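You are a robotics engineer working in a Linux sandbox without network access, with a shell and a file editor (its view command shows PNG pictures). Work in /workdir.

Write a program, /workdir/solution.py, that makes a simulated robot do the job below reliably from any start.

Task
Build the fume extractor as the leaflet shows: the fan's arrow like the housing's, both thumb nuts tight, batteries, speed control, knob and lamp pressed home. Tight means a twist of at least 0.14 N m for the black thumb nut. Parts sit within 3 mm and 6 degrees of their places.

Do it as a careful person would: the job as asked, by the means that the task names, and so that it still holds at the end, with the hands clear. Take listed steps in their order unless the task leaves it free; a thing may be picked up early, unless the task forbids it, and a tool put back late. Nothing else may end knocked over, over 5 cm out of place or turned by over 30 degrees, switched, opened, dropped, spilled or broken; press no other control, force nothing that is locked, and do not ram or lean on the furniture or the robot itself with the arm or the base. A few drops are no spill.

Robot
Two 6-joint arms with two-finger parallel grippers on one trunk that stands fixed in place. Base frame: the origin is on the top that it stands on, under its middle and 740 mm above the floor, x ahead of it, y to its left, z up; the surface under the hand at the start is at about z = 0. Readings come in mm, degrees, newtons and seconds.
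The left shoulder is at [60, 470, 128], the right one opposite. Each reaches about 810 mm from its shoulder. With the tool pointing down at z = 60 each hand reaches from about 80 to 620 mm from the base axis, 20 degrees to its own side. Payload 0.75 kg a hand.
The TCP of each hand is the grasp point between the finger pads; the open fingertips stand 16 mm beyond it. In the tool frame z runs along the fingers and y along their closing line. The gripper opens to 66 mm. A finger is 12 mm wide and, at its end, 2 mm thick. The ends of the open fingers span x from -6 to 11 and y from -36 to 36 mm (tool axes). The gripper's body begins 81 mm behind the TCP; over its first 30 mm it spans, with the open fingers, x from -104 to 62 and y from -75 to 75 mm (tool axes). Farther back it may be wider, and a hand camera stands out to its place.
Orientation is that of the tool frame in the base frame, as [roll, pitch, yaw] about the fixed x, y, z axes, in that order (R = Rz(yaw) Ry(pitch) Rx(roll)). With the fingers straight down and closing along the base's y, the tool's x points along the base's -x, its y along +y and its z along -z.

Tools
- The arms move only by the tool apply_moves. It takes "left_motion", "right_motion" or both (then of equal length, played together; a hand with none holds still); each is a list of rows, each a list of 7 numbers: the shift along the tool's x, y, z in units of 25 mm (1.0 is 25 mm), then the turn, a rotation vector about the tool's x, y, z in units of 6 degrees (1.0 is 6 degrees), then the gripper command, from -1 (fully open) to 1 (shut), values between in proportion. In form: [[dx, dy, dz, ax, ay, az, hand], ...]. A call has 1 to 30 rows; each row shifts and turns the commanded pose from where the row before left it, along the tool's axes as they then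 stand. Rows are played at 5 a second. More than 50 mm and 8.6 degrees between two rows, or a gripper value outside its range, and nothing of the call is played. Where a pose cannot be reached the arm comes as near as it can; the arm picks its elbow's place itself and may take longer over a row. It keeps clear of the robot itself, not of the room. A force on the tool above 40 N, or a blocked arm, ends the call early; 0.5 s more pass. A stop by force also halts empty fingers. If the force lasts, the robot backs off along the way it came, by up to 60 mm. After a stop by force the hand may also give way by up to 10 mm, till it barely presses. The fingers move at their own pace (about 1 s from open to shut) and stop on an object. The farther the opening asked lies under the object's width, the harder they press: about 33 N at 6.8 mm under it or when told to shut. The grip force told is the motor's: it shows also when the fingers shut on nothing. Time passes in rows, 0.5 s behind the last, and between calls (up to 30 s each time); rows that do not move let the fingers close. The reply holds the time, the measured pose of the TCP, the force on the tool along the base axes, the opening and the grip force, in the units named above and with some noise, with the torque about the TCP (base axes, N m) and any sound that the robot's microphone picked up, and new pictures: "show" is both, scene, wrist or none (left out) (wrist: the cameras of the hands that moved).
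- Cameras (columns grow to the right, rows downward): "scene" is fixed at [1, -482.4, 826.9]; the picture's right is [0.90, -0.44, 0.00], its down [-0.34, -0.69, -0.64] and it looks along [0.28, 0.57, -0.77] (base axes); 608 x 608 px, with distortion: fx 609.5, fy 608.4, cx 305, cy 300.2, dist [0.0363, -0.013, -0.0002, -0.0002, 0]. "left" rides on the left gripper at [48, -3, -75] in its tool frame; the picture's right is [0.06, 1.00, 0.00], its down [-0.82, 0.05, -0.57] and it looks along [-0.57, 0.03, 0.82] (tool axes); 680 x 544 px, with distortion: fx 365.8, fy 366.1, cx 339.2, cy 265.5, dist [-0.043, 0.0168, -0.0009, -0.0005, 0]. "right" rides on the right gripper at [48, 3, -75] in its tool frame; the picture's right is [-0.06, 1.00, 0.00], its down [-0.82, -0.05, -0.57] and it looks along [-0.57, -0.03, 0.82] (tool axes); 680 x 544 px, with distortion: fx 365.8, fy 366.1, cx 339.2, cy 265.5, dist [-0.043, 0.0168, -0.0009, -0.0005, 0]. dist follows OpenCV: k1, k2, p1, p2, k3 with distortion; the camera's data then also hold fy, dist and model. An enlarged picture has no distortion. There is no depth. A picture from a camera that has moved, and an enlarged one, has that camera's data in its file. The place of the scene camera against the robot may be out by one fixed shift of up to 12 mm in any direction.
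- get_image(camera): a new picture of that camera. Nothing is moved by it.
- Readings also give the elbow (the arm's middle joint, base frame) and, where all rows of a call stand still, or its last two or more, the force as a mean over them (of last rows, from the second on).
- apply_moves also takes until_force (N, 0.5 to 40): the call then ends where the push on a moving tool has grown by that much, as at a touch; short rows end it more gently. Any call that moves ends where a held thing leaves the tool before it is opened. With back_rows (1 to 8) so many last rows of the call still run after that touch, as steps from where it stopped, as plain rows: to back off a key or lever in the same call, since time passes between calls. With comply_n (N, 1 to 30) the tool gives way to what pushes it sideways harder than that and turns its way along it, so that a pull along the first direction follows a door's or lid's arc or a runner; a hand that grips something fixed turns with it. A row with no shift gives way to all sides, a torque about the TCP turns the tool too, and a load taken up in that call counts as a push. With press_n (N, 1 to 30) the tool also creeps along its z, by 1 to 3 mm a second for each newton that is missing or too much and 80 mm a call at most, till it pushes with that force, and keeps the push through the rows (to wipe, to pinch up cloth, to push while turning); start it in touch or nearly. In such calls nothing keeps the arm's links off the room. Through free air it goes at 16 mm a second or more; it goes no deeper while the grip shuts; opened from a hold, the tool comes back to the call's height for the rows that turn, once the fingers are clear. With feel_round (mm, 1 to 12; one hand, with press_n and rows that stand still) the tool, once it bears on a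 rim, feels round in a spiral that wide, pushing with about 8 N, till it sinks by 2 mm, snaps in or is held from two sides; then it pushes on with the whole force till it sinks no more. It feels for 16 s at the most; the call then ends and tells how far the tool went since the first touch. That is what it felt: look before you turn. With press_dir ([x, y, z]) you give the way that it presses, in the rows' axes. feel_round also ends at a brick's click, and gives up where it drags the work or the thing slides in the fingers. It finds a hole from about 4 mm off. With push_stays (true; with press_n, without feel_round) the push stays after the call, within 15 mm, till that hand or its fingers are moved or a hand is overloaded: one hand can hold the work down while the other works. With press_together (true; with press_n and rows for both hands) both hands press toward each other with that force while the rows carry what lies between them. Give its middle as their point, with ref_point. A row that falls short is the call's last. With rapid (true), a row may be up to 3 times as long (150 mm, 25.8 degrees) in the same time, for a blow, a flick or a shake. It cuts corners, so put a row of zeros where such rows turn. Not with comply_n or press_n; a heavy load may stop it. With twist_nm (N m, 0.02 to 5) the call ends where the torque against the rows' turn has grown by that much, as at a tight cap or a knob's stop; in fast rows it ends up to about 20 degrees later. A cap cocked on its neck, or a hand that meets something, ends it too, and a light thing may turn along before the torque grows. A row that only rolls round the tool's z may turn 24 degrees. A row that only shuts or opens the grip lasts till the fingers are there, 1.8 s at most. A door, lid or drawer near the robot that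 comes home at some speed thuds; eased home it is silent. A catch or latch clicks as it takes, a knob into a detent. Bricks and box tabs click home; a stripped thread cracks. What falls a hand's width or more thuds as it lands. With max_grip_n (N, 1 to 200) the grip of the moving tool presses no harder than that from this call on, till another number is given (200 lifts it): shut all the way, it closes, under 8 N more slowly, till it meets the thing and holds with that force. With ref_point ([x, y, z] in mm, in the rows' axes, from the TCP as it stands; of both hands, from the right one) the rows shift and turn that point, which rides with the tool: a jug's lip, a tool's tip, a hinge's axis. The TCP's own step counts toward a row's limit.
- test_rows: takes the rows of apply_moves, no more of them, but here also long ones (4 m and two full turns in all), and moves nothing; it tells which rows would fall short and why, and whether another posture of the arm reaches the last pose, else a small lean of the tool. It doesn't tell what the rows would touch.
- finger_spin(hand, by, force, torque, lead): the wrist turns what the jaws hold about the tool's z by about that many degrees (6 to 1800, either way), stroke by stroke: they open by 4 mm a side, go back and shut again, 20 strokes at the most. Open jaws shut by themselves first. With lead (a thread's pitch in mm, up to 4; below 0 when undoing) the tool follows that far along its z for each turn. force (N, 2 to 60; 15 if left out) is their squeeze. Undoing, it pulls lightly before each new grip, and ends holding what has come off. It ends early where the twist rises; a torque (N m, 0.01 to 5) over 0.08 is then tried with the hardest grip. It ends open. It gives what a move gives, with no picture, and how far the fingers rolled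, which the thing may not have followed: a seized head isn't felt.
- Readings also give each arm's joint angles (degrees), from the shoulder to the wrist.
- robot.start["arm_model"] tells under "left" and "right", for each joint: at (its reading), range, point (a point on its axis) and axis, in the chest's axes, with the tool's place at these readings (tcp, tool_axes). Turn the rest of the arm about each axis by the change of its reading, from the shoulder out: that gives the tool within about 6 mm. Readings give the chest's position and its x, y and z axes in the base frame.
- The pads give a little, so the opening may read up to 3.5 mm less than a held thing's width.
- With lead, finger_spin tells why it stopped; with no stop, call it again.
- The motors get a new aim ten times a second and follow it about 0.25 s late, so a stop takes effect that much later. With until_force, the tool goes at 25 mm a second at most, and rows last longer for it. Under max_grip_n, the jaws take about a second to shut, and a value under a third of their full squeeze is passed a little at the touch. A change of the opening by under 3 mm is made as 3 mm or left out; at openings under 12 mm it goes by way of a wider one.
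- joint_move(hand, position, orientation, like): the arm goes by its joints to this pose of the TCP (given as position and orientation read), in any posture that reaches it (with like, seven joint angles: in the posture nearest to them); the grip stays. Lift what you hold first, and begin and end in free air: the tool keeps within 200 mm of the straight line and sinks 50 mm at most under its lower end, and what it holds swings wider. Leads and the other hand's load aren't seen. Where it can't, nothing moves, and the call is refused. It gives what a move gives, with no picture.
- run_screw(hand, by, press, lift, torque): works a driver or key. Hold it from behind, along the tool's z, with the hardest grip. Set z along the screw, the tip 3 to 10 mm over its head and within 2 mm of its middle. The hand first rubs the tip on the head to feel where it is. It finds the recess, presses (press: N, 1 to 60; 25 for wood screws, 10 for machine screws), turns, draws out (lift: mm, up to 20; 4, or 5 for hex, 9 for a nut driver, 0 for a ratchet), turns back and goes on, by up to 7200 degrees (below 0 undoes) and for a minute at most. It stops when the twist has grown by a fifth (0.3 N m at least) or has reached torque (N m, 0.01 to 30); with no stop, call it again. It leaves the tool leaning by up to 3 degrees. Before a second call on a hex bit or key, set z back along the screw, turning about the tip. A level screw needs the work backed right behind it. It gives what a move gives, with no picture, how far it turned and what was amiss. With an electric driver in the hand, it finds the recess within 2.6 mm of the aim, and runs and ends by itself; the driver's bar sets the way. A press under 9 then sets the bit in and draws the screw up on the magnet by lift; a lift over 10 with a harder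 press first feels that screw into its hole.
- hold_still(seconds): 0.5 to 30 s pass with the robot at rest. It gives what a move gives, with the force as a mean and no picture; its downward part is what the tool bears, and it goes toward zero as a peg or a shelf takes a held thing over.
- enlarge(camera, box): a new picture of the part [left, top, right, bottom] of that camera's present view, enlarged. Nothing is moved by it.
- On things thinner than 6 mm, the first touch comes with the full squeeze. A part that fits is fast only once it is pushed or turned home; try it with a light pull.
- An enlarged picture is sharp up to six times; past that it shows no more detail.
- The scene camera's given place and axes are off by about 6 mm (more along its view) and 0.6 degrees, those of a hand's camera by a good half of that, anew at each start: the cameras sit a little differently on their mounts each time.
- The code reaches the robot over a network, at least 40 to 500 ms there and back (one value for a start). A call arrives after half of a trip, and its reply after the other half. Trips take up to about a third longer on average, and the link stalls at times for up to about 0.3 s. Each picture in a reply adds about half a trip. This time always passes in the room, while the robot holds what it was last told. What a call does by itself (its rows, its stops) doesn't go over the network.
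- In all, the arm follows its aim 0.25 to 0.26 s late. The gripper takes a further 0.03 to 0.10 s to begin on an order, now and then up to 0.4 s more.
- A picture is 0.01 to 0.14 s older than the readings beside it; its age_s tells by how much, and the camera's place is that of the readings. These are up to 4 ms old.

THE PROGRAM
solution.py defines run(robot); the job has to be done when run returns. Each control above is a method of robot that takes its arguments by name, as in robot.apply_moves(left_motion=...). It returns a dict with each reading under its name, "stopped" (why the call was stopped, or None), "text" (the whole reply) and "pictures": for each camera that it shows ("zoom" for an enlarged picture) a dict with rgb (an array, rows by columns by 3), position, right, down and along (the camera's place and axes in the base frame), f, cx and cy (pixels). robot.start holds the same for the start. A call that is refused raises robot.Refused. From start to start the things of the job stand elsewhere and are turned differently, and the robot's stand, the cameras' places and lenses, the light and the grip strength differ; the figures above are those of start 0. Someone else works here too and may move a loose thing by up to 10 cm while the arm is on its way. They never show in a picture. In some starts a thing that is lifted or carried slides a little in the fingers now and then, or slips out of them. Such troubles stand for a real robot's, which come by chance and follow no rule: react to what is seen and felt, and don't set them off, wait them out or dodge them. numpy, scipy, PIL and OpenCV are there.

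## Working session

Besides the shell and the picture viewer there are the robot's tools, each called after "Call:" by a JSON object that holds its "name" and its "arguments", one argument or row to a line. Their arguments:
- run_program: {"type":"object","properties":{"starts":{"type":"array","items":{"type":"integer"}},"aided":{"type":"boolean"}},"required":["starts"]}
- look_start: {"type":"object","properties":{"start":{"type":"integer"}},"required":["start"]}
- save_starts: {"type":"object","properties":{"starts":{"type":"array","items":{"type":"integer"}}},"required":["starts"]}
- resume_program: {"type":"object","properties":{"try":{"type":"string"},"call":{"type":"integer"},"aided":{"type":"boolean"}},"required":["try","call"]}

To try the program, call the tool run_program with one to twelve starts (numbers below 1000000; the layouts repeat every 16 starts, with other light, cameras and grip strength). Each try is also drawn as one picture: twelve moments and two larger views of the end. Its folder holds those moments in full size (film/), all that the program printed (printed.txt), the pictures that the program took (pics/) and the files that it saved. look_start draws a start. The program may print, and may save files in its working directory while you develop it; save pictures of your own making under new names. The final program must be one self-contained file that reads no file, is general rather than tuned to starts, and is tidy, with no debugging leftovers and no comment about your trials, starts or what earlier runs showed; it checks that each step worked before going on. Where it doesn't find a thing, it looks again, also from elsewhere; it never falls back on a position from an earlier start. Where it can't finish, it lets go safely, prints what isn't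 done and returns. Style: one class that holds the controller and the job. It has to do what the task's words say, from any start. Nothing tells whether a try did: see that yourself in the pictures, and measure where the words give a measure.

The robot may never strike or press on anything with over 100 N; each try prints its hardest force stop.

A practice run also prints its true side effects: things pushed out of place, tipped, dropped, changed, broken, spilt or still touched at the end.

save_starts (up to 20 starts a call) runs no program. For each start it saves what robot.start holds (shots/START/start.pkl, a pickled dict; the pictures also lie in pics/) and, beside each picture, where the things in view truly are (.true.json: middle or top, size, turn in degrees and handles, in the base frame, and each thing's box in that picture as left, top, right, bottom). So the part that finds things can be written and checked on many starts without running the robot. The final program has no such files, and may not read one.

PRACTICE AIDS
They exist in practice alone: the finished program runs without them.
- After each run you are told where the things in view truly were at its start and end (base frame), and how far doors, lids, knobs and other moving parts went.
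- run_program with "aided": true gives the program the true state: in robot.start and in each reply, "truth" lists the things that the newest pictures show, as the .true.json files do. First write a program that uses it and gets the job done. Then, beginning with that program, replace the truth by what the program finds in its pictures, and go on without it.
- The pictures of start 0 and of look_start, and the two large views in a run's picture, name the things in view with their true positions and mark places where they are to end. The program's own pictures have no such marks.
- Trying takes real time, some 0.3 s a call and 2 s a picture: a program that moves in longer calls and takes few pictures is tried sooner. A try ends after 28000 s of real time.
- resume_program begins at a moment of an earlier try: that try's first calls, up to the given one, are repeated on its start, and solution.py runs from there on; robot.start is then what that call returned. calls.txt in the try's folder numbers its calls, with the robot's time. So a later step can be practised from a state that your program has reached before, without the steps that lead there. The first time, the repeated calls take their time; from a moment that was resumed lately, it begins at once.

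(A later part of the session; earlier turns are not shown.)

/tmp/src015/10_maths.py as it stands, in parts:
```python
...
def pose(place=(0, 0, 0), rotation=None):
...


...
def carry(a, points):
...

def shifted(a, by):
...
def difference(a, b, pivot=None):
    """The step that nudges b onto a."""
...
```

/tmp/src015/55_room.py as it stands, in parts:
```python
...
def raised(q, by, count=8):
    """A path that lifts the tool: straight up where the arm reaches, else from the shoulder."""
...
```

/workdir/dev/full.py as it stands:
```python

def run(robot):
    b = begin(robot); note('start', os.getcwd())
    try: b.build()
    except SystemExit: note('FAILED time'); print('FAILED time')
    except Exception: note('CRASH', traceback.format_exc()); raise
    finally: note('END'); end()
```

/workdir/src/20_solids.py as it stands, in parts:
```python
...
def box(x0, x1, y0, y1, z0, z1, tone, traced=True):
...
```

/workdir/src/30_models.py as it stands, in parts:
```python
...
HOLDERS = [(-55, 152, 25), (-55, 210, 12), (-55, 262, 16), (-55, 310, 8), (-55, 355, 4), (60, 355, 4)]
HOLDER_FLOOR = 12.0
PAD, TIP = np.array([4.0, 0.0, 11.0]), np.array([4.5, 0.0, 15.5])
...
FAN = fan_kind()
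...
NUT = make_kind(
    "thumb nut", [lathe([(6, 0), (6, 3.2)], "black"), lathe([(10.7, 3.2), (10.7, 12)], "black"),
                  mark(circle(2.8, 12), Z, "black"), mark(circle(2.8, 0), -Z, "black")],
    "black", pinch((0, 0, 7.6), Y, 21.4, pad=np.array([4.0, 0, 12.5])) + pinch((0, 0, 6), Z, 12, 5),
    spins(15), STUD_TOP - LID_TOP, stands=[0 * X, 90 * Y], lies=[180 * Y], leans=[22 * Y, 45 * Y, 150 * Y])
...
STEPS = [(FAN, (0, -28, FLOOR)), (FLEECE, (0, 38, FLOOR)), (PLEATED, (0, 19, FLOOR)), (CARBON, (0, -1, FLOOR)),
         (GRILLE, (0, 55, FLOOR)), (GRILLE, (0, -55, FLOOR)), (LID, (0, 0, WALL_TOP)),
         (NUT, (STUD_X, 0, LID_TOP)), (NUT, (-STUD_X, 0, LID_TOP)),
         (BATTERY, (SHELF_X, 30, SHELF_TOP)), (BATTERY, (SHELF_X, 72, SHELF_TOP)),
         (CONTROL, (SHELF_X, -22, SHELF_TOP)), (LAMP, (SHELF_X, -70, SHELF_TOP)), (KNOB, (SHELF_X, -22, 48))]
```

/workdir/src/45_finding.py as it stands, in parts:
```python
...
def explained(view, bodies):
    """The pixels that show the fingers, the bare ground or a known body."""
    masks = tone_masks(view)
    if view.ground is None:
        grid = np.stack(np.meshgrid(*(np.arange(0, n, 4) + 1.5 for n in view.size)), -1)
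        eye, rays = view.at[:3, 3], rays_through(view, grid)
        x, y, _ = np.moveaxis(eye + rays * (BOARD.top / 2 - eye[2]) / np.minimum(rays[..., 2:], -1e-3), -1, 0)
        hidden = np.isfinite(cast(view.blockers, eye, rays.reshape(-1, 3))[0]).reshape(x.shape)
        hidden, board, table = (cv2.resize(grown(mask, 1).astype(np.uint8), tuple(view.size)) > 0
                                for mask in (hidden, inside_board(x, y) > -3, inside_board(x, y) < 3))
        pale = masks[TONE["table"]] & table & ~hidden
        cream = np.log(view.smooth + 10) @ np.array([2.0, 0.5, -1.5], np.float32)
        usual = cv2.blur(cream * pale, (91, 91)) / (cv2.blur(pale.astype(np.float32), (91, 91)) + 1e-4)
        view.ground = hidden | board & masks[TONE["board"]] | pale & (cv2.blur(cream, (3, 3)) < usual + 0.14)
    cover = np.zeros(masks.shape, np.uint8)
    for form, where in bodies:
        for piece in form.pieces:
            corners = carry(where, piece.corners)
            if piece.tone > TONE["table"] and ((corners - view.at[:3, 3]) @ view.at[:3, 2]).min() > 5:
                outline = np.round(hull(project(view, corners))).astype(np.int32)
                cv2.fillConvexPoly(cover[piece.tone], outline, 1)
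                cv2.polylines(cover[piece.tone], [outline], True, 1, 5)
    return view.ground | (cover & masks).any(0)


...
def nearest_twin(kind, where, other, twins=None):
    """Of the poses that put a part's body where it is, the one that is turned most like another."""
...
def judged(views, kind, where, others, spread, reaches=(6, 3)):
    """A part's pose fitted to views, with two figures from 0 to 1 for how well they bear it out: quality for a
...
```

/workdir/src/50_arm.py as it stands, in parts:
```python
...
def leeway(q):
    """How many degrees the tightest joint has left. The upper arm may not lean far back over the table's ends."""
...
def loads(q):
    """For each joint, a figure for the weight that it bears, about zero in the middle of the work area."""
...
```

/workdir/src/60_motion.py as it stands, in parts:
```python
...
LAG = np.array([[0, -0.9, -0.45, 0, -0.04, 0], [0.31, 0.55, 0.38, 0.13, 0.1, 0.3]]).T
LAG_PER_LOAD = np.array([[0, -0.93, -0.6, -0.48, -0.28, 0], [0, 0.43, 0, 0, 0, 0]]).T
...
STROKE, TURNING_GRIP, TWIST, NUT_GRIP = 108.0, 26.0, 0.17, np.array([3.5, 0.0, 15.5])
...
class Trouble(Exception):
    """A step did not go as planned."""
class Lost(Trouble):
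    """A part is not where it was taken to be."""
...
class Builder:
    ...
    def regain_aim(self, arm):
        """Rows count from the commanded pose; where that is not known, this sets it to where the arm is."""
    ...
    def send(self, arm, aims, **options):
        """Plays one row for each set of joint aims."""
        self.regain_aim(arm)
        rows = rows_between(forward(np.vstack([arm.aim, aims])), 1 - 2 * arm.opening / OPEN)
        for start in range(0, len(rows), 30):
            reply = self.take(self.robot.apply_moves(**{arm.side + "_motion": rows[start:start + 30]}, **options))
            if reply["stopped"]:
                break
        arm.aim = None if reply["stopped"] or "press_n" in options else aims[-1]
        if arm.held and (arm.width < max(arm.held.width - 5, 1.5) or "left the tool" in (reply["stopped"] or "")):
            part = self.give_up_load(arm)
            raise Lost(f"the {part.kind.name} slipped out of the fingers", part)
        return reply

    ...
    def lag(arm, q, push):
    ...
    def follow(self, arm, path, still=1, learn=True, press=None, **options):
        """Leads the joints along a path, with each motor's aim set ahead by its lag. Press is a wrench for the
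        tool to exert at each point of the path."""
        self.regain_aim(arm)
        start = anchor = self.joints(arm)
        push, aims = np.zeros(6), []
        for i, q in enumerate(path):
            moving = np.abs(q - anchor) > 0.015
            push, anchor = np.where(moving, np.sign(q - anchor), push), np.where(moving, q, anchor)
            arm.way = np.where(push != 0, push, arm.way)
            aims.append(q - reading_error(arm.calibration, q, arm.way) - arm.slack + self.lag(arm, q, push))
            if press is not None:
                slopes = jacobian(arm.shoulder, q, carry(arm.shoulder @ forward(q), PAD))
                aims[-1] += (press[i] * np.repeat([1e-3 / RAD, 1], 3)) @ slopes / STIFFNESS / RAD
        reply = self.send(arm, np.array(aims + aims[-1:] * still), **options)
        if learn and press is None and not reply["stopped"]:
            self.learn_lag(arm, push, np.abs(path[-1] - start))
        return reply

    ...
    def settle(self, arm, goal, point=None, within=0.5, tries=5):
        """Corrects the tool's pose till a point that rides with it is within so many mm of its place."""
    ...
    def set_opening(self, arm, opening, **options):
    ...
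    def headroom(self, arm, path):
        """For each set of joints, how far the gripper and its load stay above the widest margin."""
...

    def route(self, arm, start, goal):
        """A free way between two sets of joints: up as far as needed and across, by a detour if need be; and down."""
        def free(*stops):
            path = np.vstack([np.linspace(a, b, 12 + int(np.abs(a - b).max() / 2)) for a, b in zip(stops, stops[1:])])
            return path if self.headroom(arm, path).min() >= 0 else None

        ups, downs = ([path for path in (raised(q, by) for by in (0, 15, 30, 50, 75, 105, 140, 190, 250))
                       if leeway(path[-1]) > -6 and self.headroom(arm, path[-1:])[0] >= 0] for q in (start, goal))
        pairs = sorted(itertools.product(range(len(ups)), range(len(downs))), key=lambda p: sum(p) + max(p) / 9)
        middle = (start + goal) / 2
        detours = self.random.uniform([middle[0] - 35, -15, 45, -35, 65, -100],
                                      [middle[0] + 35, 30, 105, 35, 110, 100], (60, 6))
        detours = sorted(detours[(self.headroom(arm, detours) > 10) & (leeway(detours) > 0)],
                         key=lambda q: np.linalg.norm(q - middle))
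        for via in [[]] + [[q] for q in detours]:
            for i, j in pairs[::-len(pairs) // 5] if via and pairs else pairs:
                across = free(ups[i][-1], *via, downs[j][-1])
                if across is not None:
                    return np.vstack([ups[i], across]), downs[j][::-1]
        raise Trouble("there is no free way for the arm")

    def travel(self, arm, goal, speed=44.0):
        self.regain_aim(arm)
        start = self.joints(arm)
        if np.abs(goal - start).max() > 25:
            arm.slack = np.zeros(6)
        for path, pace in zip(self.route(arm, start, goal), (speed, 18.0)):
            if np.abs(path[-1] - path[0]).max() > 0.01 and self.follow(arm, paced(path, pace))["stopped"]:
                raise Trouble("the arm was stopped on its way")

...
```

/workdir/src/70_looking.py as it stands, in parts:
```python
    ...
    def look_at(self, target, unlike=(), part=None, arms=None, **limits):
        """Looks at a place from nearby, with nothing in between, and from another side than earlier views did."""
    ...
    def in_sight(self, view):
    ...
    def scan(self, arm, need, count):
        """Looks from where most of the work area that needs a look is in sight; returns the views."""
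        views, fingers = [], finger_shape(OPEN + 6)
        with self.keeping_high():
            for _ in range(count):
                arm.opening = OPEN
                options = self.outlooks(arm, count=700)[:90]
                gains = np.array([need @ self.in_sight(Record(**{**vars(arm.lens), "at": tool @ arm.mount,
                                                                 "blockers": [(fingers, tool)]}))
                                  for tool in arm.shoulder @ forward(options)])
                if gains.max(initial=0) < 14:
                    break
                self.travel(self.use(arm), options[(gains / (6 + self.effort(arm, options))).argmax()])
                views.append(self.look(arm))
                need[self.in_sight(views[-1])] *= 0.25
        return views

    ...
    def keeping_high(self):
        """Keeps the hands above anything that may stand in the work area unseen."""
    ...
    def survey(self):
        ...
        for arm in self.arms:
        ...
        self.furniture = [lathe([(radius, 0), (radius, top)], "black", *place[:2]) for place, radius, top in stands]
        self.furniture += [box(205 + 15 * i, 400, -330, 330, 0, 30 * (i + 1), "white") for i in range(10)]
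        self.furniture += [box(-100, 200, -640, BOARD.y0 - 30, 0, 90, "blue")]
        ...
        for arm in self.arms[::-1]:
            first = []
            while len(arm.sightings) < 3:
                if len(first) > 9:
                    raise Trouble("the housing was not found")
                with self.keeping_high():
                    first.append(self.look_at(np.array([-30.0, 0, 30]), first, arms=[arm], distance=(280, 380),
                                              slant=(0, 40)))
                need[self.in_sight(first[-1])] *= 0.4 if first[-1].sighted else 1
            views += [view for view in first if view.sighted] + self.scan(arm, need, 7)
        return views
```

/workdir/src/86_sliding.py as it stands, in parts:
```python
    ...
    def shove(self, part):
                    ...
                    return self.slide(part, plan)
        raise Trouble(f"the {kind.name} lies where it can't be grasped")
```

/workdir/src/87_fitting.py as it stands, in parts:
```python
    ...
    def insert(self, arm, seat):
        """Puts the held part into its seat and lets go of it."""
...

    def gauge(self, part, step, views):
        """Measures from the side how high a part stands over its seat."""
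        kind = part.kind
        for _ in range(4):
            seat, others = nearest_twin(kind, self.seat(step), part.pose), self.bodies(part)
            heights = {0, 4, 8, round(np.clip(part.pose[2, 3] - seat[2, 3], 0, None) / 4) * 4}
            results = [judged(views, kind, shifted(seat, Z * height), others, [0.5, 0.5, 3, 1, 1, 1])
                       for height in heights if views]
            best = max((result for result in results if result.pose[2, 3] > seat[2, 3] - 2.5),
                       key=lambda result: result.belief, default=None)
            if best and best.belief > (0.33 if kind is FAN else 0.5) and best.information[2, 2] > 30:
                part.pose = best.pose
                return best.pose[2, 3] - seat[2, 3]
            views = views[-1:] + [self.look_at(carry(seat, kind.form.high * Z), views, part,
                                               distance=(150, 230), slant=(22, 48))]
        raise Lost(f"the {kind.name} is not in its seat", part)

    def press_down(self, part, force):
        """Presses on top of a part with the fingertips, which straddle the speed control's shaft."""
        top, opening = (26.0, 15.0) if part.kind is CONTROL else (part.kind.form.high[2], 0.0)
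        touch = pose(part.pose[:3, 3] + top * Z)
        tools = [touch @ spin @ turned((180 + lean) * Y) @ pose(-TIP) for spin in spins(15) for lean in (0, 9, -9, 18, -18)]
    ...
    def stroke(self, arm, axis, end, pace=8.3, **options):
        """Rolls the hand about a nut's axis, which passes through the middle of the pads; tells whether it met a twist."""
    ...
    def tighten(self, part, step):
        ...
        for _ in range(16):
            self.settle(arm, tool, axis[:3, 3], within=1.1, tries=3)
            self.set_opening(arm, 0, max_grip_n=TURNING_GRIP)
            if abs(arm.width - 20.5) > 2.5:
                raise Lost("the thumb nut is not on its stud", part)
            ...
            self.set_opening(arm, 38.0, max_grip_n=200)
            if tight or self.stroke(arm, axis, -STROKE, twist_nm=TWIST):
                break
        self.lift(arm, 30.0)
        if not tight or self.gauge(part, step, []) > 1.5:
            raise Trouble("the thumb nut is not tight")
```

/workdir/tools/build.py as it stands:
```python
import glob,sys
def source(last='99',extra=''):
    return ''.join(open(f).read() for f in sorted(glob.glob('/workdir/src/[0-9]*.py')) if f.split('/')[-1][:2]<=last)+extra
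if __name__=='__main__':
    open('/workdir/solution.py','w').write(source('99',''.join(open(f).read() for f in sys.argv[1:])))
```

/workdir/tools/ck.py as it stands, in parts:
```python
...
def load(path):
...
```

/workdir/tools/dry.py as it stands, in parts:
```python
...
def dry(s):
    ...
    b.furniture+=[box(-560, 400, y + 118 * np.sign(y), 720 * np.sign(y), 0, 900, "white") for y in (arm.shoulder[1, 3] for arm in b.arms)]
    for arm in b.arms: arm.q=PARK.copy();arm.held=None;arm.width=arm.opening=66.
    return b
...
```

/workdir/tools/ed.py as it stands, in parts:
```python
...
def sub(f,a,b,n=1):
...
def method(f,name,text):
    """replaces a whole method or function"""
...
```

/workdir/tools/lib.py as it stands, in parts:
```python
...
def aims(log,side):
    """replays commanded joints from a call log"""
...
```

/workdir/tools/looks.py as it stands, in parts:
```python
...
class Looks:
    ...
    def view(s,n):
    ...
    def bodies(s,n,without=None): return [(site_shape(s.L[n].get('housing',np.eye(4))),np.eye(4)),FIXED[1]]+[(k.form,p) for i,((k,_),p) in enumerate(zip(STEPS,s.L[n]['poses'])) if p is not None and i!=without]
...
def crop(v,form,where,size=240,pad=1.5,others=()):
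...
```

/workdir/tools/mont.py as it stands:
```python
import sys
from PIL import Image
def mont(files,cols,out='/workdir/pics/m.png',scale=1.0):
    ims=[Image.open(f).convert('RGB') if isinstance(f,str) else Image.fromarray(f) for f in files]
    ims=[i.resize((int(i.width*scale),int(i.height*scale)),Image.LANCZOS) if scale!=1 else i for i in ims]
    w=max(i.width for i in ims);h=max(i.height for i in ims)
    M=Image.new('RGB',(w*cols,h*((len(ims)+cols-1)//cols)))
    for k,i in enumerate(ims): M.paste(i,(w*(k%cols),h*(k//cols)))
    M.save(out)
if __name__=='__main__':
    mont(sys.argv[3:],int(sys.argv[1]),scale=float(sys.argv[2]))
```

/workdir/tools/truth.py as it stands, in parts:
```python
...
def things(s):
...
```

```bash
cd /workdir && grep -nE "^\[3(19|2[0-9]|3[0-9]) " runs/016_start4/notes.txt | cut -c1-170; cat > /tmp/c.py <<'E'
exec(open('/workdir/tools/looks.py').read())
L=Looks('016_start4'); ims=[]
for n in [n for n in L.L if 319<n<=339]:
    v=L.view(n); H=L.L[n]['housing']; seat=H@pose(STEPS[8][1]); i=[i for i in (7,8) if not L.L[n]['fitted'][i]][0]
    O=L.bodies(n,i)
    R=[judged([v],NUT,shifted(seat,Z*h),O,[.5,.5,3,1,1,1]) for h in (0,4)]
    print(n,[(round(r.belief,2),round(r.score,2),round(r.information[2,2]),difference(r.pose,seat)[:3].round(1)) for r in R])
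    ims.append(crop(v,NUT.form,R[0].pose,others=O,pad=2.2))
cv2.imwrite('/workdir/pics/m.png',np.hstack(ims)[...,::-1])
E
python3 /tmp/c.py
```

```text
270:[319 856s]    STOP apply_moves stopped in row 3 (left hand): the torque grew by the amount asked; the commanded pose is now the measured one
271:[319 856s]    TEXT stopped in row 3 (left hand): the torque grew by the amount asked; the commanded pose is now the measured one
272:[319 856s]   stroke to -78.0 True got -103.6 off [-0.92  1.06 -0.61] T [-0.08, 0.05, -0.14] F [ 2.8 -5.4  3.2] w 20.5 26.4
273:[321 858s]   opening 38.0 38.5 moved [-0.8   0.49  0.5   0.09  0.22  0.2 ]
274:[324 863s] look l 0.76 [ 1.11 -1.41  0.39  0.3   0.03  0.19] H [0.43 0.17 0.07]
275:[326 867s] look l 0.78 [ 0.09  0.01  0.35  0.02 -0.03  0.04] H [ 0.61  0.11 -0.2 ]
276:[328 872s] look l 0.77 [ 0.89  0.17  0.38  0.11  0.22 -0.02] H [ 0.39  0.09 -0.37]
277:[330 878s] look l 0.77 [ 0.84  0.36  1.41 -0.14  0.1   0.01] H [ 0.31  0.21 -0.34]
278:[330 878s] TROUBLE in gauge Lost('the thumb nut is not in its seat') ['gauge']
279:[330 878s] BACK OFF
280:[330 878s] RECOVER thumb nut (array([-43.8,   0.4, 124.5]), array([-0.,  0.,  1.]))
281:[332 882s] look l 0.77 [ 0.08 -0.1   0.95 -0.07 -0.07  0.01] H [-0.13  0.22 -0.37]
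282:[332 882s] CHECKPOINT search thumb nut False
283:[335 893s] look r 0.71 [ 0.82  1.63 -0.21  0.32  0.03  0.12] H [-0.31  0.22 -0.47]
284:[335 893s]   at hint thumb nut
285:[335 893s] FOUND thumb nut (array([-44.8,   0.5, 120.1]), array([0., 0., 1.]))
286:[335 893s] CHECKPOINT found
287:[337 897s] look r 0.79 [ 0.54  0.24 -0.08 -0.05 -0.02  0.07] H [-0.37  0.24 -0.44]
288:[339 902s] look r 0.80 [-0.13 -0.12 -0.32  0.08  0.06  0.02] H [-0.4   0.21 -0.49]
289:[339 902s] GAUGE thumb nut -0.2 q0.87 [ 0.14  0.01 -0.22 -0.1  -0.16 -0.  ]
324 [(np.float64(0.87), np.float64(0.87), 13, array([ 0.1, -0.4, -0.4])), (np.float64(0.85), np.float64(0.85), 12, array([-0. , -0.5, -0.1]))]
326 [(np.float64(0.26), np.float64(0.73), 12, array([-0.2,  0.4,  2.8])), (np.float64(0.27), np.float64(0.74), 11, array([-0. ,  0.4,  3.2]))]
328 [(np.float64(0.8), np.float64(0.8), 26, array([ 0. , -0. , -0.1])), (np.float64(0.8), np.float64(0.8), 26, array([0. , 0.1, 0.1]))]
330 [(np.float64(0.78), np.float64(0.78), 22, array([ 0.1, -0. ,  0. ])), (np.float64(0.79), np.float64(0.79), 22, array([-0. ,  0.1,  0.2]))]
332 [(np.float64(0.79), np.float64(0.79), 24, array([ 0. , -0.1, -0.2])), (np.float64(0.79), np.float64(0.79), 24, array([-0.1, -0.1, -0.1]))]
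335 [(np.float64(0.58), np.float64(0.58), 18, array([-0. , -0. ,  0.1])), (np.float64(0.59), np.float64(0.59), 18, array([-0. , -0.1,  0.2]))]
337 [(np.float64(0.75), np.float64(0.75), 19, array([ 0.1,  0. , -0.2])), (np.float64(0.73), np.float64(0.73), 18, array([ 0.1, -0.1, -0. ]))]
339 [(np.float64(0.86), np.float64(0.86), 15, array([ 0.1,  0. , -0.3])), (np.float64(0.87), np.float64(0.87), 15, array([-0.,  0.,  0.]))]
```

View /workdir/pics/m.png

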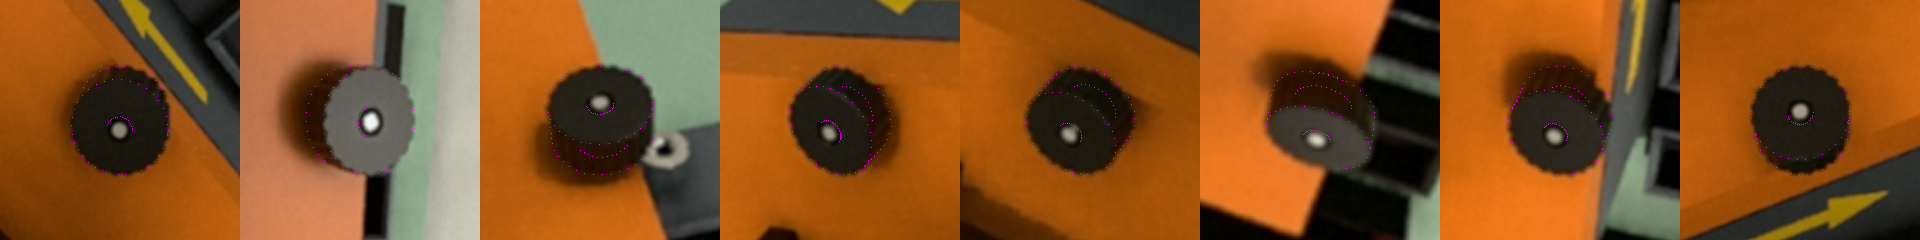

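```bash
cd /workdir && n=$(grep -n TROUBLE runs/016_start0/notes.txt | head -1 | cut -d: -f1); sed -n "$((n-14)),$((n+22))p" runs/016_start0/notes.txt | cut -c1-175; cat > /tmp/c.py <<'E'
exec(open('/workdir/tools/lib.py').read())
for run in ('016_start11','016_start4','015_start3','015_start14'):
    if not os.path.exists(f'/workdir/runs/{run}/log.pkl'): continue
    log=pickle.load(open(f'/workdir/runs/{run}/log.pkl','rb'))
    for side in ('left','right'):
        A=aims(log,side); S=[]
        for a in A:
            if a.n=='apply_moves' and not a.r['stopped'] and len(a.k)==1:
                S.append(np.abs(a.aim-a.read-(LAG+LAG_PER_LOAD*loads(a.read)[:,None])[:,0]))
        S=np.array(S); print(run,side,len(S),np.percentile(S,[50,90,98],axis=0).round(1).tolist())
E
python3 /tmp/c.py
```

```text
[122 333s]   opening 38.0 38.3 moved [ 0.11 -0.79  0.1  -0.07 -0.13 -0.3 ]
[123 344s]   stroke to -108.0 False got -109.2 off [ 2.63 -3.62  7.68] T [0.11, 0.09, -0.08] F [ 5.  -7.9  0.8] w 38.3 0.0
[126 346s]   settle from [ 2.63 -3.62  7.68 -0.42 -0.3  -0.  ] to [ 3.35 -3.58  5.67 -0.43 -0.45  0.  ]
[127 348s]   opening 0 20.0 moved [-3.12 -0.09  1.59  0.2   0.1  -0.3 ]
[128 354s]   stroke to 108.0 False got 106.0 off [ 2.42 -1.13  5.77] T [0.23, 0.21, 0.13] F [  8.7 -11.6   6.3] w 20.3 25.9
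[129 355s]   opening 38.0 38.3 moved [ 0.21 -1.7  -0.08 -0.39 -0.14 -0.4 ]
[130 366s]   stroke to -108.0 False got -109.4 off [ 5.48 -4.23  6.88] T [0.15, -0.01, -0.07] F [ 12.4 -19.2   3.2] w 38.3 0.1
[133 368s]   settle from [ 5.48 -4.23  6.88 -0.68 -0.63  0.31] to [ 4.02 -5.15  6.6  -0.87 -0.59  0.21]
[134 370s]   opening 0 20.3 moved [-1.41  1.19  1.02  0.15  0.38 -0.  ]
[135 379s]   stroke to 108.0 False got 105.8 off [ 2.72 -2.21  6.48] T [0.03, 0.02, 0.12] F [ 1.1 -0.7  1.4] w 20.0 25.4
[136 380s]   opening 38.0 38.0 moved [ 1.11 -1.6   0.11 -0.55 -0.3  -0.4 ]
[137 390s]   stroke to -108.0 False got -109.3 off [ 4.71 -4.87  8.22] T [-0.14, -0.03, -0.1] F [-1.5  1.9 -4.5] w 38.0 0.1
[140 395s]   settle from [ 4.71 -4.87  8.22 -0.95 -0.53  0.2 ] to [ 4.76 -6.37 10.31 -1.39 -0.97 -0.23]
[141 396s]   opening 0 0.0 moved [-0.91  0.6   0.99  0.14  0.02 -0.1 ]
[141 396s] TROUBLE in advance Lost('the thumb nut is not on its stud') ['advance', 'tighten']
[141 396s] BACK OFF
[143 399s]   opening 8.0 8.1 moved [ 1.3  -0.4  -0.42 -0.09 -0.3   0.11]
[144 400s]    TEXT left hand out of reach, approached as far as the arm can: row 2 (row 2: the arm is stretched; short by 8.0 mm and 0.0 degrees)
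[144 400s] RECOVER thumb nut (array([ 44.3,  -0.2, 124.1]), array([-0., -0.,  1.]))
[146 406s] look l 0.69 [-1.26  2.15  1.48 -0.04 -0.19  0.02] H [-0.26  0.16 -0.03]
[148 414s] look l 0.98 [-0.1 -0.1 -0.   0.   0.  -0. ] H [-0.26  0.16 -0.03]
[150 418s] look l 0.76 [ 0.31  0.27  0.07  0.3   0.02 -0.08] H [-0.26  0.16 -0.03]
[150 418s] EXAMINE thumb nut False (array([ 190.6, -155.3,   10.7]), array([-0.82,  0.57, -0.  ]))
[153 426s] look l 0.31 [0.  0.  0.  0.  0.  0.1] H [-0.26  0.16 -0.03]
[156 433s] look l 0.18 [-0.1  0.  -0.1  0.   0.   0. ] H [-0.26  0.16 -0.03]
[156 433s] EXAMINE thumb nut False (array([-50.6,  80.5,  18.6]), array([-0.39, -0.35, -0.85]))
[159 441s] look l 0.37 [-0.1   0.3  -0.21  0.    0.    0.1 ] H [-0.26  0.16 -0.03]
[161 446s] look l 0.44 [-0.85  0.07 -0.2  -0.03  0.04  0.04] H [-0.26  0.16 -0.03]
[161 446s] EXAMINE thumb nut True (array([30.1, 66.3, 14.1]), array([-0.01,  1.  , -0.07]))
[161 446s] CHECKPOINT search thumb nut True
[161 446s] FOUND thumb nut (array([30.1, 66.3, 14.1]), array([-0.01,  1.  , -0.07]))
[161 446s] CHECKPOINT found
[161 446s] PLAN thumb nut right w 21.4 tilt 11 -> 11 seat cost 16
[164 461s] look r 0.32 [-0.1  0.  -0.1  0.   0.   0. ] H [-0.26  0.16 -0.03]
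[164 461s]   part thumb nut [ -40.87 -324.42   14.33] axis [-0.    0.01  1.  ]
[166 466s] look r 0.28 [-0.2  -0.01 -0.21 -0.01  0.1   0.02] H [-0.26  0.16 -0.03]
[166 466s]   part thumb nut [ -41.18 -324.65   14.4 ] axis [-0.01  0.01  1.  ]
016_start11 left 141 [[0.3, 0.8, 0.5, 0.1, 0.2, 0.2], [0.4, 1.7, 1.5, 0.3, 0.7, 0.5], [0.5, 2.0, 1.8, 0.4, 0.9, 0.8]]
016_start11 right 60 [[0.2, 0.6, 0.4, 0.1, 0.2, 0.2], [0.5, 1.1, 0.9, 0.3, 0.4, 0.4], [0.6, 1.3, 1.4, 0.5, 0.7, 0.7]]
016_start4 left 151 [[0.2, 0.8, 0.5, 0.1, 0.2, 0.2], [0.4, 1.7, 1.8, 0.2, 0.9, 0.5], [0.5, 2.1, 3.3, 0.3, 1.8, 0.7]]
016_start4 right 61 [[0.2, 0.6, 0.7, 0.1, 0.3, 0.3], [0.3, 1.3, 1.4, 0.3, 0.7, 0.7], [0.4, 1.5, 1.7, 0.4, 0.9, 0.8]]
015_start3 left 424 [[0.2, 0.6, 0.4, 0.1, 0.2, 0.3], [0.5, 1.1, 1.0, 0.3, 0.7, 0.7], [0.7, 1.5, 1.8, 0.6, 1.2, 0.9]]
015_start3 right 578 [[0.3, 0.8, 0.5, 0.2, 0.3, 0.2], [1.1, 1.7, 1.2, 0.4, 0.7, 0.5], [1.3, 2.6, 1.7, 0.6, 1.0, 0.7]]
015_start14 left 419 [[0.2, 0.6, 0.5, 0.2, 0.3, 0.3], [0.5, 1.2, 1.5, 0.4, 1.0, 0.6], [0.8, 1.6, 2.2, 0.5, 1.5, 0.9]]
015_start14 right 264 [[0.2, 0.6, 0.5, 0.2, 0.2, 0.3], [0.5, 1.4, 1.4, 0.4, 0.8, 0.6], [0.6, 2.1, 3.0, 0.7, 1.4, 1.0]]
```

```bash
cd /workdir && python3 tools/pic.py 016_start0 4 0.6 146 148 150 153 && cat > /tmp/c.py <<'E'
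exec(open('/workdir/tools/lib.py').read())
log=pickle.load(open('/workdir/runs/016_start0/log.pkl','rb'))
for i,(n,k,r) in enumerate(log[139:154],140): print(i,n,len(k.get('left_motion',[])),r['clock'],r['left_position'],r['left_orientation'],r['left_force'],r['left_gripper_width'],r['left_joint angles'])
E
python3 /tmp/c.py
```

```text
140 apply_moves 3 394.6 [385.0, 17.2, 143.0] [-177.8, 1.7, -125.8] [7.6, -9.7, 1.3] 38.0 [55.2, 45.4, 0.0, 35.8, -2.3, 97.3, 108.9]
141 apply_moves 1 396.4 [384.1, 17.8, 144.0] [-177.9, 1.8, -125.9] [2.4, -0.7, -1.4] 0.0 [55.2, 45.3, 0.0, 35.7, -2.4, 97.6, 108.9]
142 apply_moves 3 397.8 [387.4, 12.5, 157.1] [-176.5, 1.2, -125.8] [-12.3, 15.5, -6.0] 0.0 [55.2, 47.2, 0.0, 29.7, -2.3, 100.3, 108.9]
143 apply_moves 1 398.8 [388.7, 12.1, 156.7] [-176.2, 1.3, -125.7] [3.5, -6.3, 3.8] 8.1 [55.2, 47.1, 0.0, 29.8, -2.5, 99.8, 108.9]
144 apply_moves 7 399.9 [392.6, 5.8, 167.7] [-175.3, 1.0, -125.4] [-4.3, 4.4, 1.5] 8.1 [55.2, 54.4, 0.0, 13.6, -2.6, 107.9, 108.8]
145 apply_moves 17 404.6 [420.9, 176.3, 189.3] [-171.2, 0.1, 129.5] [11.4, -9.0, 3.6] 66.1 [35.5, 23.1, 0.0, 65.8, 8.5, 93.3, -14.7]
146 apply_moves 1 405.5 [420.8, 176.5, 189.3] [-171.2, 0.1, 129.5] [7.7, -6.6, 0.1] 66.1 [35.5, 23.0, 0.0, 65.9, 8.5, 93.3, -14.7]
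147 apply_moves 18 413.0 [495.0, -64.0, 62.3] [-147.5, -22.7, -126.2] [-11.6, 13.4, 0.6] 66.1 [47.2, 52.1, 0.0, 47.0, 17.9, 45.2, 99.0]
148 apply_moves 1 413.9 [494.9, -64.1, 62.3] [-147.5, -22.7, -126.2] [-11.3, 13.2, 0.0] 66.1 [47.2, 52.1, 0.0, 47.0, 17.9, 45.2, 99.0]
149 apply_moves 10 416.8 [499.3, -59.7, 61.2] [171.4, -41.2, -60.8] [13.5, -15.4, -1.0] 65.8 [45.0, 52.0, 0.0, 48.6, 27.2, 44.4, 147.3]
150 apply_moves 1 417.6 [499.3, -59.6, 61.3] [171.4, -41.2, -60.7] [13.4, -14.4, -1.9] 65.8 [45.0, 52.0, 0.0, 48.7, 27.2, 44.4, 147.3]
151 apply_moves 10 422.7 [328.2, 121.2, 172.6] [156.3, -1.9, -67.2] [8.7, -7.9, 1.1] 66.1 [42.6, 21.0, 0.0, 75.1, 22.2, 92.4, 154.2]
152 apply_moves 7 424.8 [325.0, 123.5, 115.1] [155.2, -3.6, -67.2] [5.6, 2.5, 25.7] 66.1 [41.9, 21.9, 0.0, 85.1, 24.1, 81.6, 148.5]
153 apply_moves 1 425.7 [325.0, 123.5, 115.1] [155.2, -3.6, -67.1] [5.1, 2.4, 27.3] 66.1 [41.9, 21.9, 0.0, 85.2, 24.1, 81.6, 148.5]
154 apply_moves 12 431.3 [265.7, 112.9, 144.0] [-172.2, -1.5, -124.7] [5.5, -9.5, 1.8] 66.1 [61.1, 7.0, 0.0, 97.9, -2.3, 67.5, 117.2]
```

View /workdir/pics/m.png

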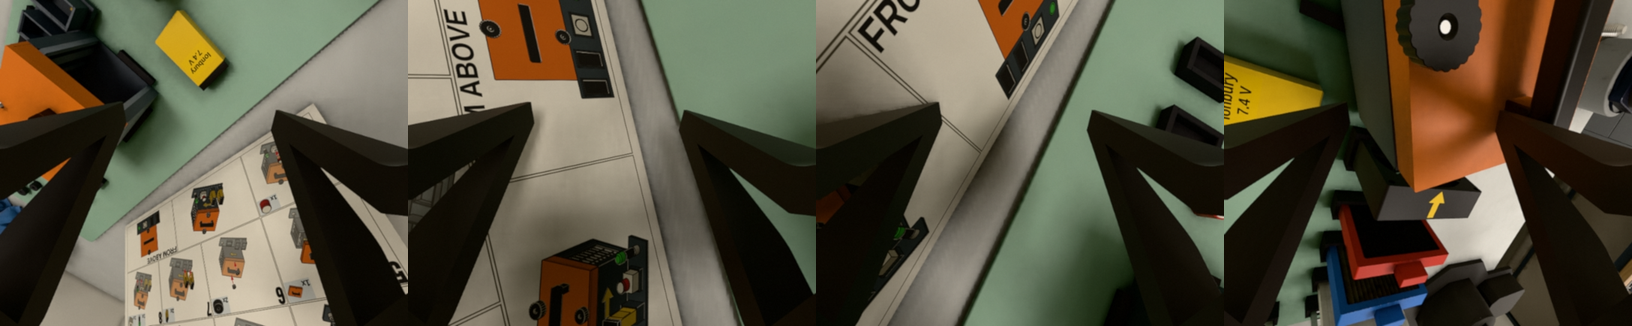

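```bash
cd /workdir && cat tools/truth.py | head -20; python3 - <<'E'
import json,glob,numpy as np
for s in range(16):
    T={}
    for f in glob.glob(f'/workdir/shots/{s}/**/*.true.json',recursive=True):
        J=json.load(open(f)); J=J if isinstance(J,list) else J.get('things',J)
        for t in J: T[t['name'] if 'name' in t else str(t)[:20]]=t
    if s==0: print(list(T)); print([t for n,t in T.items() if 'leaf' in n])
    oy=-28 if s==15 else 22
    P=np.array([np.array(t.get('middle',t.get('top')))[:2]-(333,oy) for n,t in T.items() if any(k in n for k in('nut','batter','lamp','knob','control','lid','fan'))])
    L=[(np.round(np.array(t.get('middle',t.get('top')))-(333,oy,0)).tolist(),t['size'],t.get('turn')) for n,t in T.items() if 'leaf' in n]
    print(s,P.min(0).round(),P.max(0).round(),L)
E
```

```text
import json,pickle,sys
def things(s):
    T={}
    for c in ['scene','left','right']:
        for t in json.load(open(f'/workdir/shots/{s}/pics/000_{c}.true.json'))['things']:
            k=(t['name'],tuple(t.get('centre',t.get('top',[]))))
            if k not in T: T[k]=t
    return [T[k] for k in sorted(T)]
if __name__=='__main__':
    for s in range(int(sys.argv[1]),int(sys.argv[2])):
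        d=pickle.load(open(f'/workdir/shots/{s}/start.pkl','rb'))
        print('---',s,d['pictures']['scene']['position'])
        for t in things(s):
            if any(w in t['name'] for w in ['fleece','pleated','carbon','grille','board']): continue
            print(' ',t['name'].split()[-1],[int(v) for v in t['centre']],t.get('yaw'),t.get('tilt'),end=';')
        print()
['intake grille', 'fleece filter', 'pleated filter', 'carbon filter', 'extractor fan', 'extractor lid', 'black thumb nut', 'slide-in battery', 'speed control', 'speed knob', 'pilot lamp', 'extractor housing', 'extractor work board']
[]Traceback (most recent call last):
  File "<stdin>", line 9, in <module>
IndexError: too many indices for array: array is 0-dimensional, but 1 were indexed
```

```bash
cd /workdir && python3 - <<'E'
import sys,numpy as np
sys.path.insert(0,'tools')
from truth import things
for s in range(16):
    oy=-28 if s==15 else 22
    T=things(s)
    P=np.array([np.array(t['centre'])[:2]-(333,oy) for t in T if any(k in t['name'] for k in('nut','batter','lamp','knob','control','lid','fan'))])
    print(s,P.min(0).round(),P.max(0).round(),sorted({t['name'] for t in T if not any(k in t['name'] for k in('nut','batter','lamp','knob','control','extractor','filter','grille'))}))
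E
python3 -c "
import sys;sys.path.insert(0,'/workdir/tools')
from mont import mont
mont([f'/workdir/shots/{s}/pics/000_scene.png' for s in (0,2,4,5,7,9,12,15)],4,scale=.7)"
```

```text
0 [-181. -323.] [ 86. 255.] []
1 [-180. -324.] [143. 261.] []
2 [-168. -317.] [157. 235.] []
3 [-195. -355.] [137. 235.] []
4 [-208. -359.] [119. 235.] []
5 [-180. -338.] [ 92. 235.] ['blue work t-shirt']
6 [-188. -304.] [127. 235.] []
7 [-207. -335.] [ 86. 235.] ['blue work t-shirt']
8 [-149. -341.] [167. 235.] []
9 [-184. -360.] [126. 260.] []
10 [-267. -372.] [151. 316.] ['blue work t-shirt']
11 [-194. -311.] [111. 252.] ['blue work t-shirt']
12 [-270. -286.] [111. 235.] []
13 [-133. -332.] [135. 235.] []
14 [-237. -360.] [118. 304.] ['leaflet']
15 [-164. -350.] [132. 267.] []
```

View /workdir/pics/m.png

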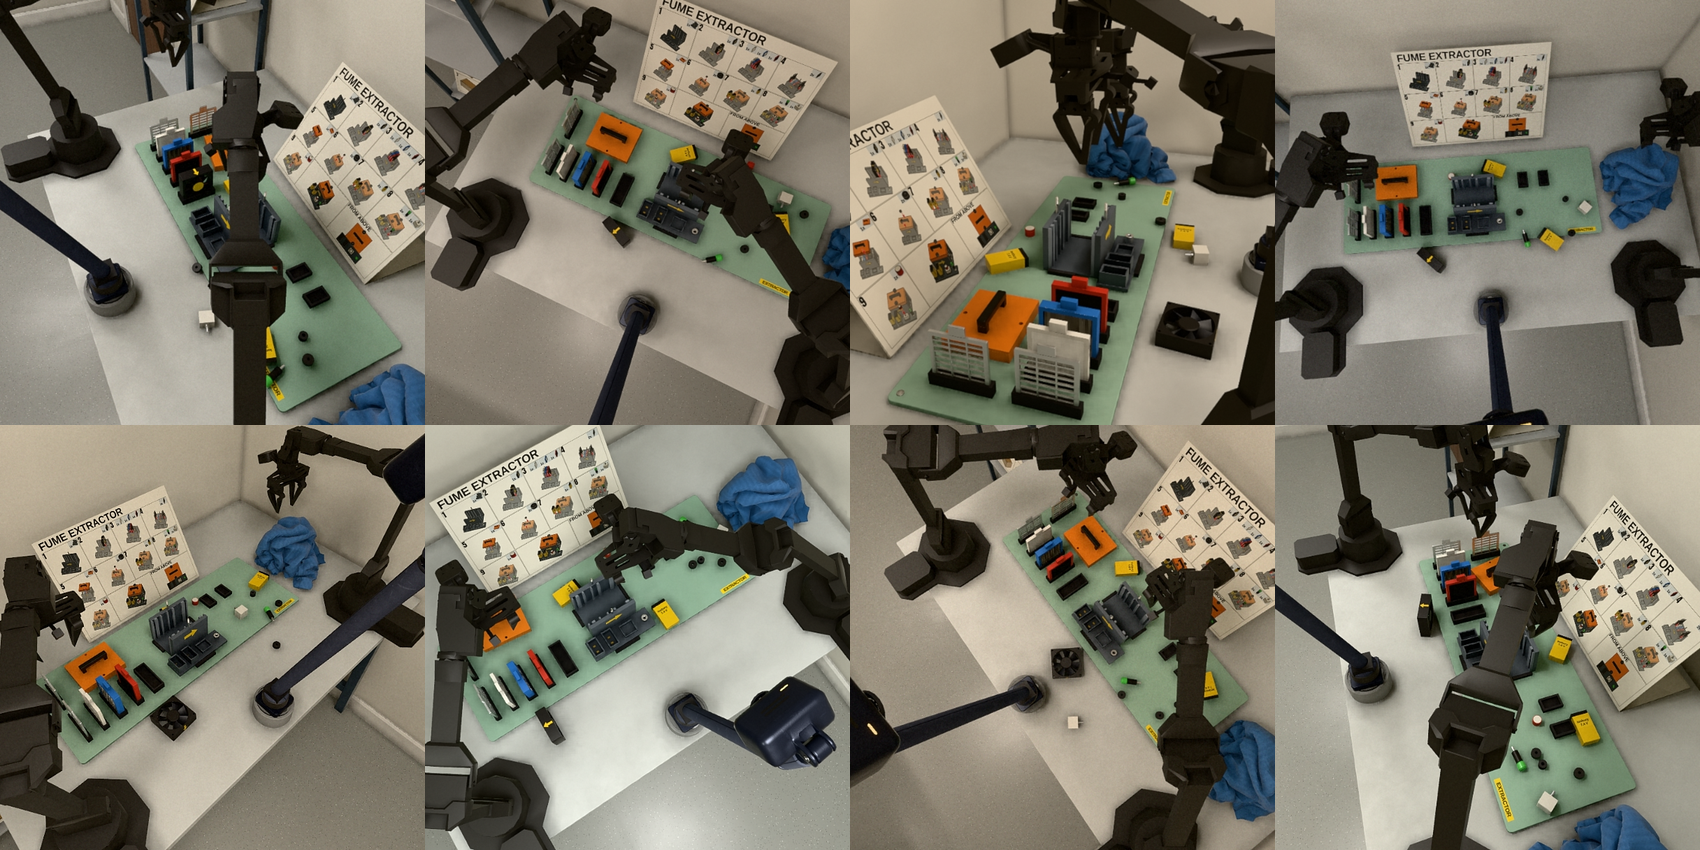

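```bash
cd /workdir && python3 - <<'E'
import sys;sys.path.insert(0,'/workdir/tools')
from ed import *
sub('src/30_models.py','HOLDER_FLOOR = 12.0','HOLDER_FLOOR, LEAFLET_X = 12.0, 205.0')
sub('src/45_finding.py','''.reshape(-1, 3))[0]).reshape(x.shape)
''','''.reshape(-1, 3))[0]).reshape(x.shape) | (x > LEAFLET_X)
''')
sub('src/45_finding.py','the fingers, the bare ground or a known body','the fingers, the leaflet, the bare ground or a known body')
sub('src/70_looking.py','box(205 + 15 * i','box(LEAFLET_X + 15 * i')
# aim bookkeeping
sub('src/60_motion.py','''        arm.aim = None if reply["stopped"] or "press_n" in options else aims[-1]
''','''        exact = not (reply["stopped"] or "press_n" in options or "out of reach" in reply["text"])
        arm.aim = aims[-1] if exact else None
''')
sub('src/60_motion.py','if learn and press is None and not reply["stopped"]:','if learn and press is None and arm.aim is not None:')
sub('src/60_motion.py','''    def travel(self, arm, goal, speed=44.0):
        self.regain_aim(arm)
''','''    def travel(self, arm, goal, speed=44.0):
        if arm.aim is not None and np.abs(arm.aim - arm.read - self.lag(arm, arm.read, 0)).max() > 2.5:
            arm.aim = None
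        self.regain_aim(arm)
''')
method('src/60_motion.py','route','''
    def route(self, arm, start, goal):
        """A free way between two sets of joints: up as far as needed and across, by a detour if need be; and down.
        An arm that stands too close to a wall may begin by moving away from it."""
        def free(*stops):
            path = np.vstack([np.linspace(a, b, 12 + int(np.abs(a - b).max() / 2)) for a, b in zip(stops, stops[1:])])
            clear = self.headroom(arm, path) >= 0
            return path if clear[clear[:8].argmax():].all() else None

        ups, downs = ([path for path in (raised(q, by) for by in (0, 15, 30, 50, 75, 105, 140, 190, 250))
                       if leeway(path[-1]) > min(-6, leeway(q) - 1) and self.headroom(arm, path[-1:])[0] >= 0]
                      for q in (start, goal))
        ups = ups or [raised(start, 75)]
        pairs = sorted(itertools.product(range(len(ups)), range(len(downs))), key=lambda p: sum(p) + max(p) / 9)
        middle = (start + goal) / 2
        detours = self.random.uniform([middle[0] - 35, -15, 45, -35, 65, -100],
                                      [middle[0] + 35, 30, 105, 35, 110, 100], (60, 6))
        detours = sorted(detours[(self.headroom(arm, detours) > 10) & (leeway(detours) > 0)],
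                         key=lambda q: np.linalg.norm(q - middle))
        for via in [[]] + [[q] for q in detours]:
            for i, j in pairs[::-len(pairs) // 5] if via and pairs else pairs:
                across = free(ups[i][-1], *via, downs[j][-1])
                if across is not None:
                    return np.vstack([ups[i], across]), downs[j][::-1]
        raise Trouble("there is no free way for the arm")
''')
sub('src/70_looking.py','''        with self.keeping_high():
            for _ in range(count):
''','''        with self.keeping_high(), contextlib.suppress(Trouble):
            for _ in range(count):
''')
sub('src/70_looking.py','''            first = []
            while len(arm.sightings) < 3:
                if len(first) > 9:
                    raise Trouble("the housing was not found")
                with self.keeping_high():
                    first.append(self.look_at(np.array([-30.0, 0, 30]), first, arms=[arm], distance=(280, 380),
                                              slant=(0, 40)))
                need[self.in_sight(first[-1])] *= 0.4 if first[-1].sighted else 1
''','''            first = []
            for _ in range(12):
                with self.keeping_high(), contextlib.suppress(Trouble):
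                    first.append(self.look_at(np.array([-30.0, 0, 30]), first, arms=[arm], distance=(280, 380),
                                              slant=(0, 40)))
                    need[self.in_sight(first[-1])] *= 0.4 if first[-1].sighted else 1
                if len(arm.sightings) == 3:
                    break
            else:
                raise Trouble("the housing was not found")
''')
method('src/87_fitting.py','gauge','''
    def gauge(self, part, step, views):
        """Measures from the side how high a part stands over its seat."""
        kind, views = part.kind, list(views)
        for attempt in range(6):
            if attempt or not views:
                views.append(self.look_at(carry(self.seat(step), kind.form.high * Z), views, part,
                                          distance=(150, 230), slant=(22, 48)))
            seat, others = nearest_twin(kind, self.seat(step), part.pose), self.bodies(part)
            heights = {0, 4, 8, round(np.clip(part.pose[2, 3] - seat[2, 3], 0, None) / 4) * 4}
            results = [judged(views[-3:], kind, shifted(seat, Z * height), others, [0.5, 0.5, 3, 1, 1, 1])
                       for height in heights]
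            best = max((result for result in results if result.pose[2, 3] > seat[2, 3] - 2.5),
                       key=lambda result: result.belief, default=Record(belief=0.0))
            if best.belief > (0.33 if kind is FAN else 0.5) and best.information[2, 2] > 22:
                part.pose = best.pose
                return best.pose[2, 3] - seat[2, 3]
            if attempt > 1 and best.belief < 0.3:
                break
        raise Lost(f"the {kind.name} is not in its seat", part)
''')
sub('src/87_fitting.py','''            self.settle(arm, tool, axis[:3, 3], within=1.1, tries=3)
            self.set_opening(arm, 0, max_grip_n=TURNING_GRIP)
''','''            if self.settle(arm, tool, axis[:3, 3], within=1.1, tries=4) > 3.5:
                raise Trouble("the fingers do not get to the thumb nut")
            self.set_opening(arm, 0, max_grip_n=TURNING_GRIP)
''')
sub('src/87_fitting.py','''            if tight or self.stroke(arm, axis, -STROKE, twist_nm=TWIST):
                break
''','''            if tight or self.stroke(arm, axis, -STROKE, twist_nm=TWIST):
                break
            arm.aim = None
''')
sub('src/86_sliding.py','''raise Trouble(f"the {kind.name} lies where it can't be grasped")''','''raise Lost(f"the {kind.name} lies where it can't be grasped", part)''')
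E
grep -n "regain_aim\|arm.aim" src/*.py | cut -c1-150
```

```text
src/60_motion.py:75:    def regain_aim(self, arm):
src/60_motion.py:77:        if arm.aim is None:
src/60_motion.py:78:            arm.aim = arm.read + self.lag(arm, arm.read, 0)
src/60_motion.py:79:            tool = arm.base @ forward(arm.aim)
src/60_motion.py:91:        self.regain_aim(arm)
src/60_motion.py:92:        rows = rows_between(forward(np.vstack([arm.aim, aims])), 1 - 2 * arm.opening / OPEN)
src/60_motion.py:98:        arm.aim = aims[-1] if exact else None
src/60_motion.py:117:        self.regain_aim(arm)
src/60_motion.py:129:        if learn and press is None and arm.aim is not None:
src/60_motion.py:136:        surprise = np.clip(arm.aim - arm.read - self.lag(arm, arm.read, push), -0.5, 0.5)
src/60_motion.py:167:        self.regain_aim(arm)
src/60_motion.py:169:        return self.send(arm, arm.aim[None], **options)
src/60_motion.py:214:        if arm.aim is not None and np.abs(arm.aim - arm.read - self.lag(arm, arm.read, 0)).max() > 2.5:
src/60_motion.py:215:            arm.aim = None
src/60_motion.py:216:        self.regain_aim(arm)
src/70_looking.py:9:        self.regain_aim(arm)
src/70_looking.py:10:        view = make_view(self.send(arm, arm.aim[None], show="wrist")["pictures"][arm.side])
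src/87_fitting.py:44:        self.regain_aim(arm)
src/87_fitting.py:46:        return self.send(arm, np.tile(arm.aim, (rows, 1)), press_n=force, press_dir=down.tolist())
src/87_fitting.py:150:            arm.aim = None
```

```bash
cd /workdir && timeout 500 python3 tools/dry.py 9 2>&1 | tail -5 | cut -c1-600; python3 tools/build.py dev/common.py dev/full.py; rm -rf runs/011_start*/pics runs/012* runs/013*; df -h /workdir | tail -1
```

```text
                                                                                                                                                                       ~^^^
  File "<string>", line 1689, in pick
  File "<string>", line 1315, in travel
  File "<string>", line 1212, in lag
AttributeError: 'types.SimpleNamespace' object has no attribute 'lag'
/dev/vda        252G  4.3G   77G   6% /
```

```bash
cd /workdir && sed -i 's/for arm in b.arms: arm.q=PARK.copy();/for arm in b.arms: arm.aim=None;arm.q=PARK.copy();/' tools/dry.py && timeout 500 python3 tools/dry.py 9 2>&1 | tail -5 | cut -c1-600; python3 tools/build.py dev/common.py dev/full.py
```

```text
== 9  fan:l25 19>19| flee:l22 0>0| plea:l22 0>0| carb:l22 8>8| gril:l22 0>0| gril:l22 15>15| lid:l14 8>7| thum:r21 11>11| thum:r21 0>0| batt:r38 0>0 batt:r38 38>52 batt:l20 7>7| batt:l38 15>15 batt:l38 38>52| spee:r30 43>48 spee:l6 7>8| lamp:r14 23>63| knob:r20 11>11|The fume extractor is built.
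42 s 584 sim
```

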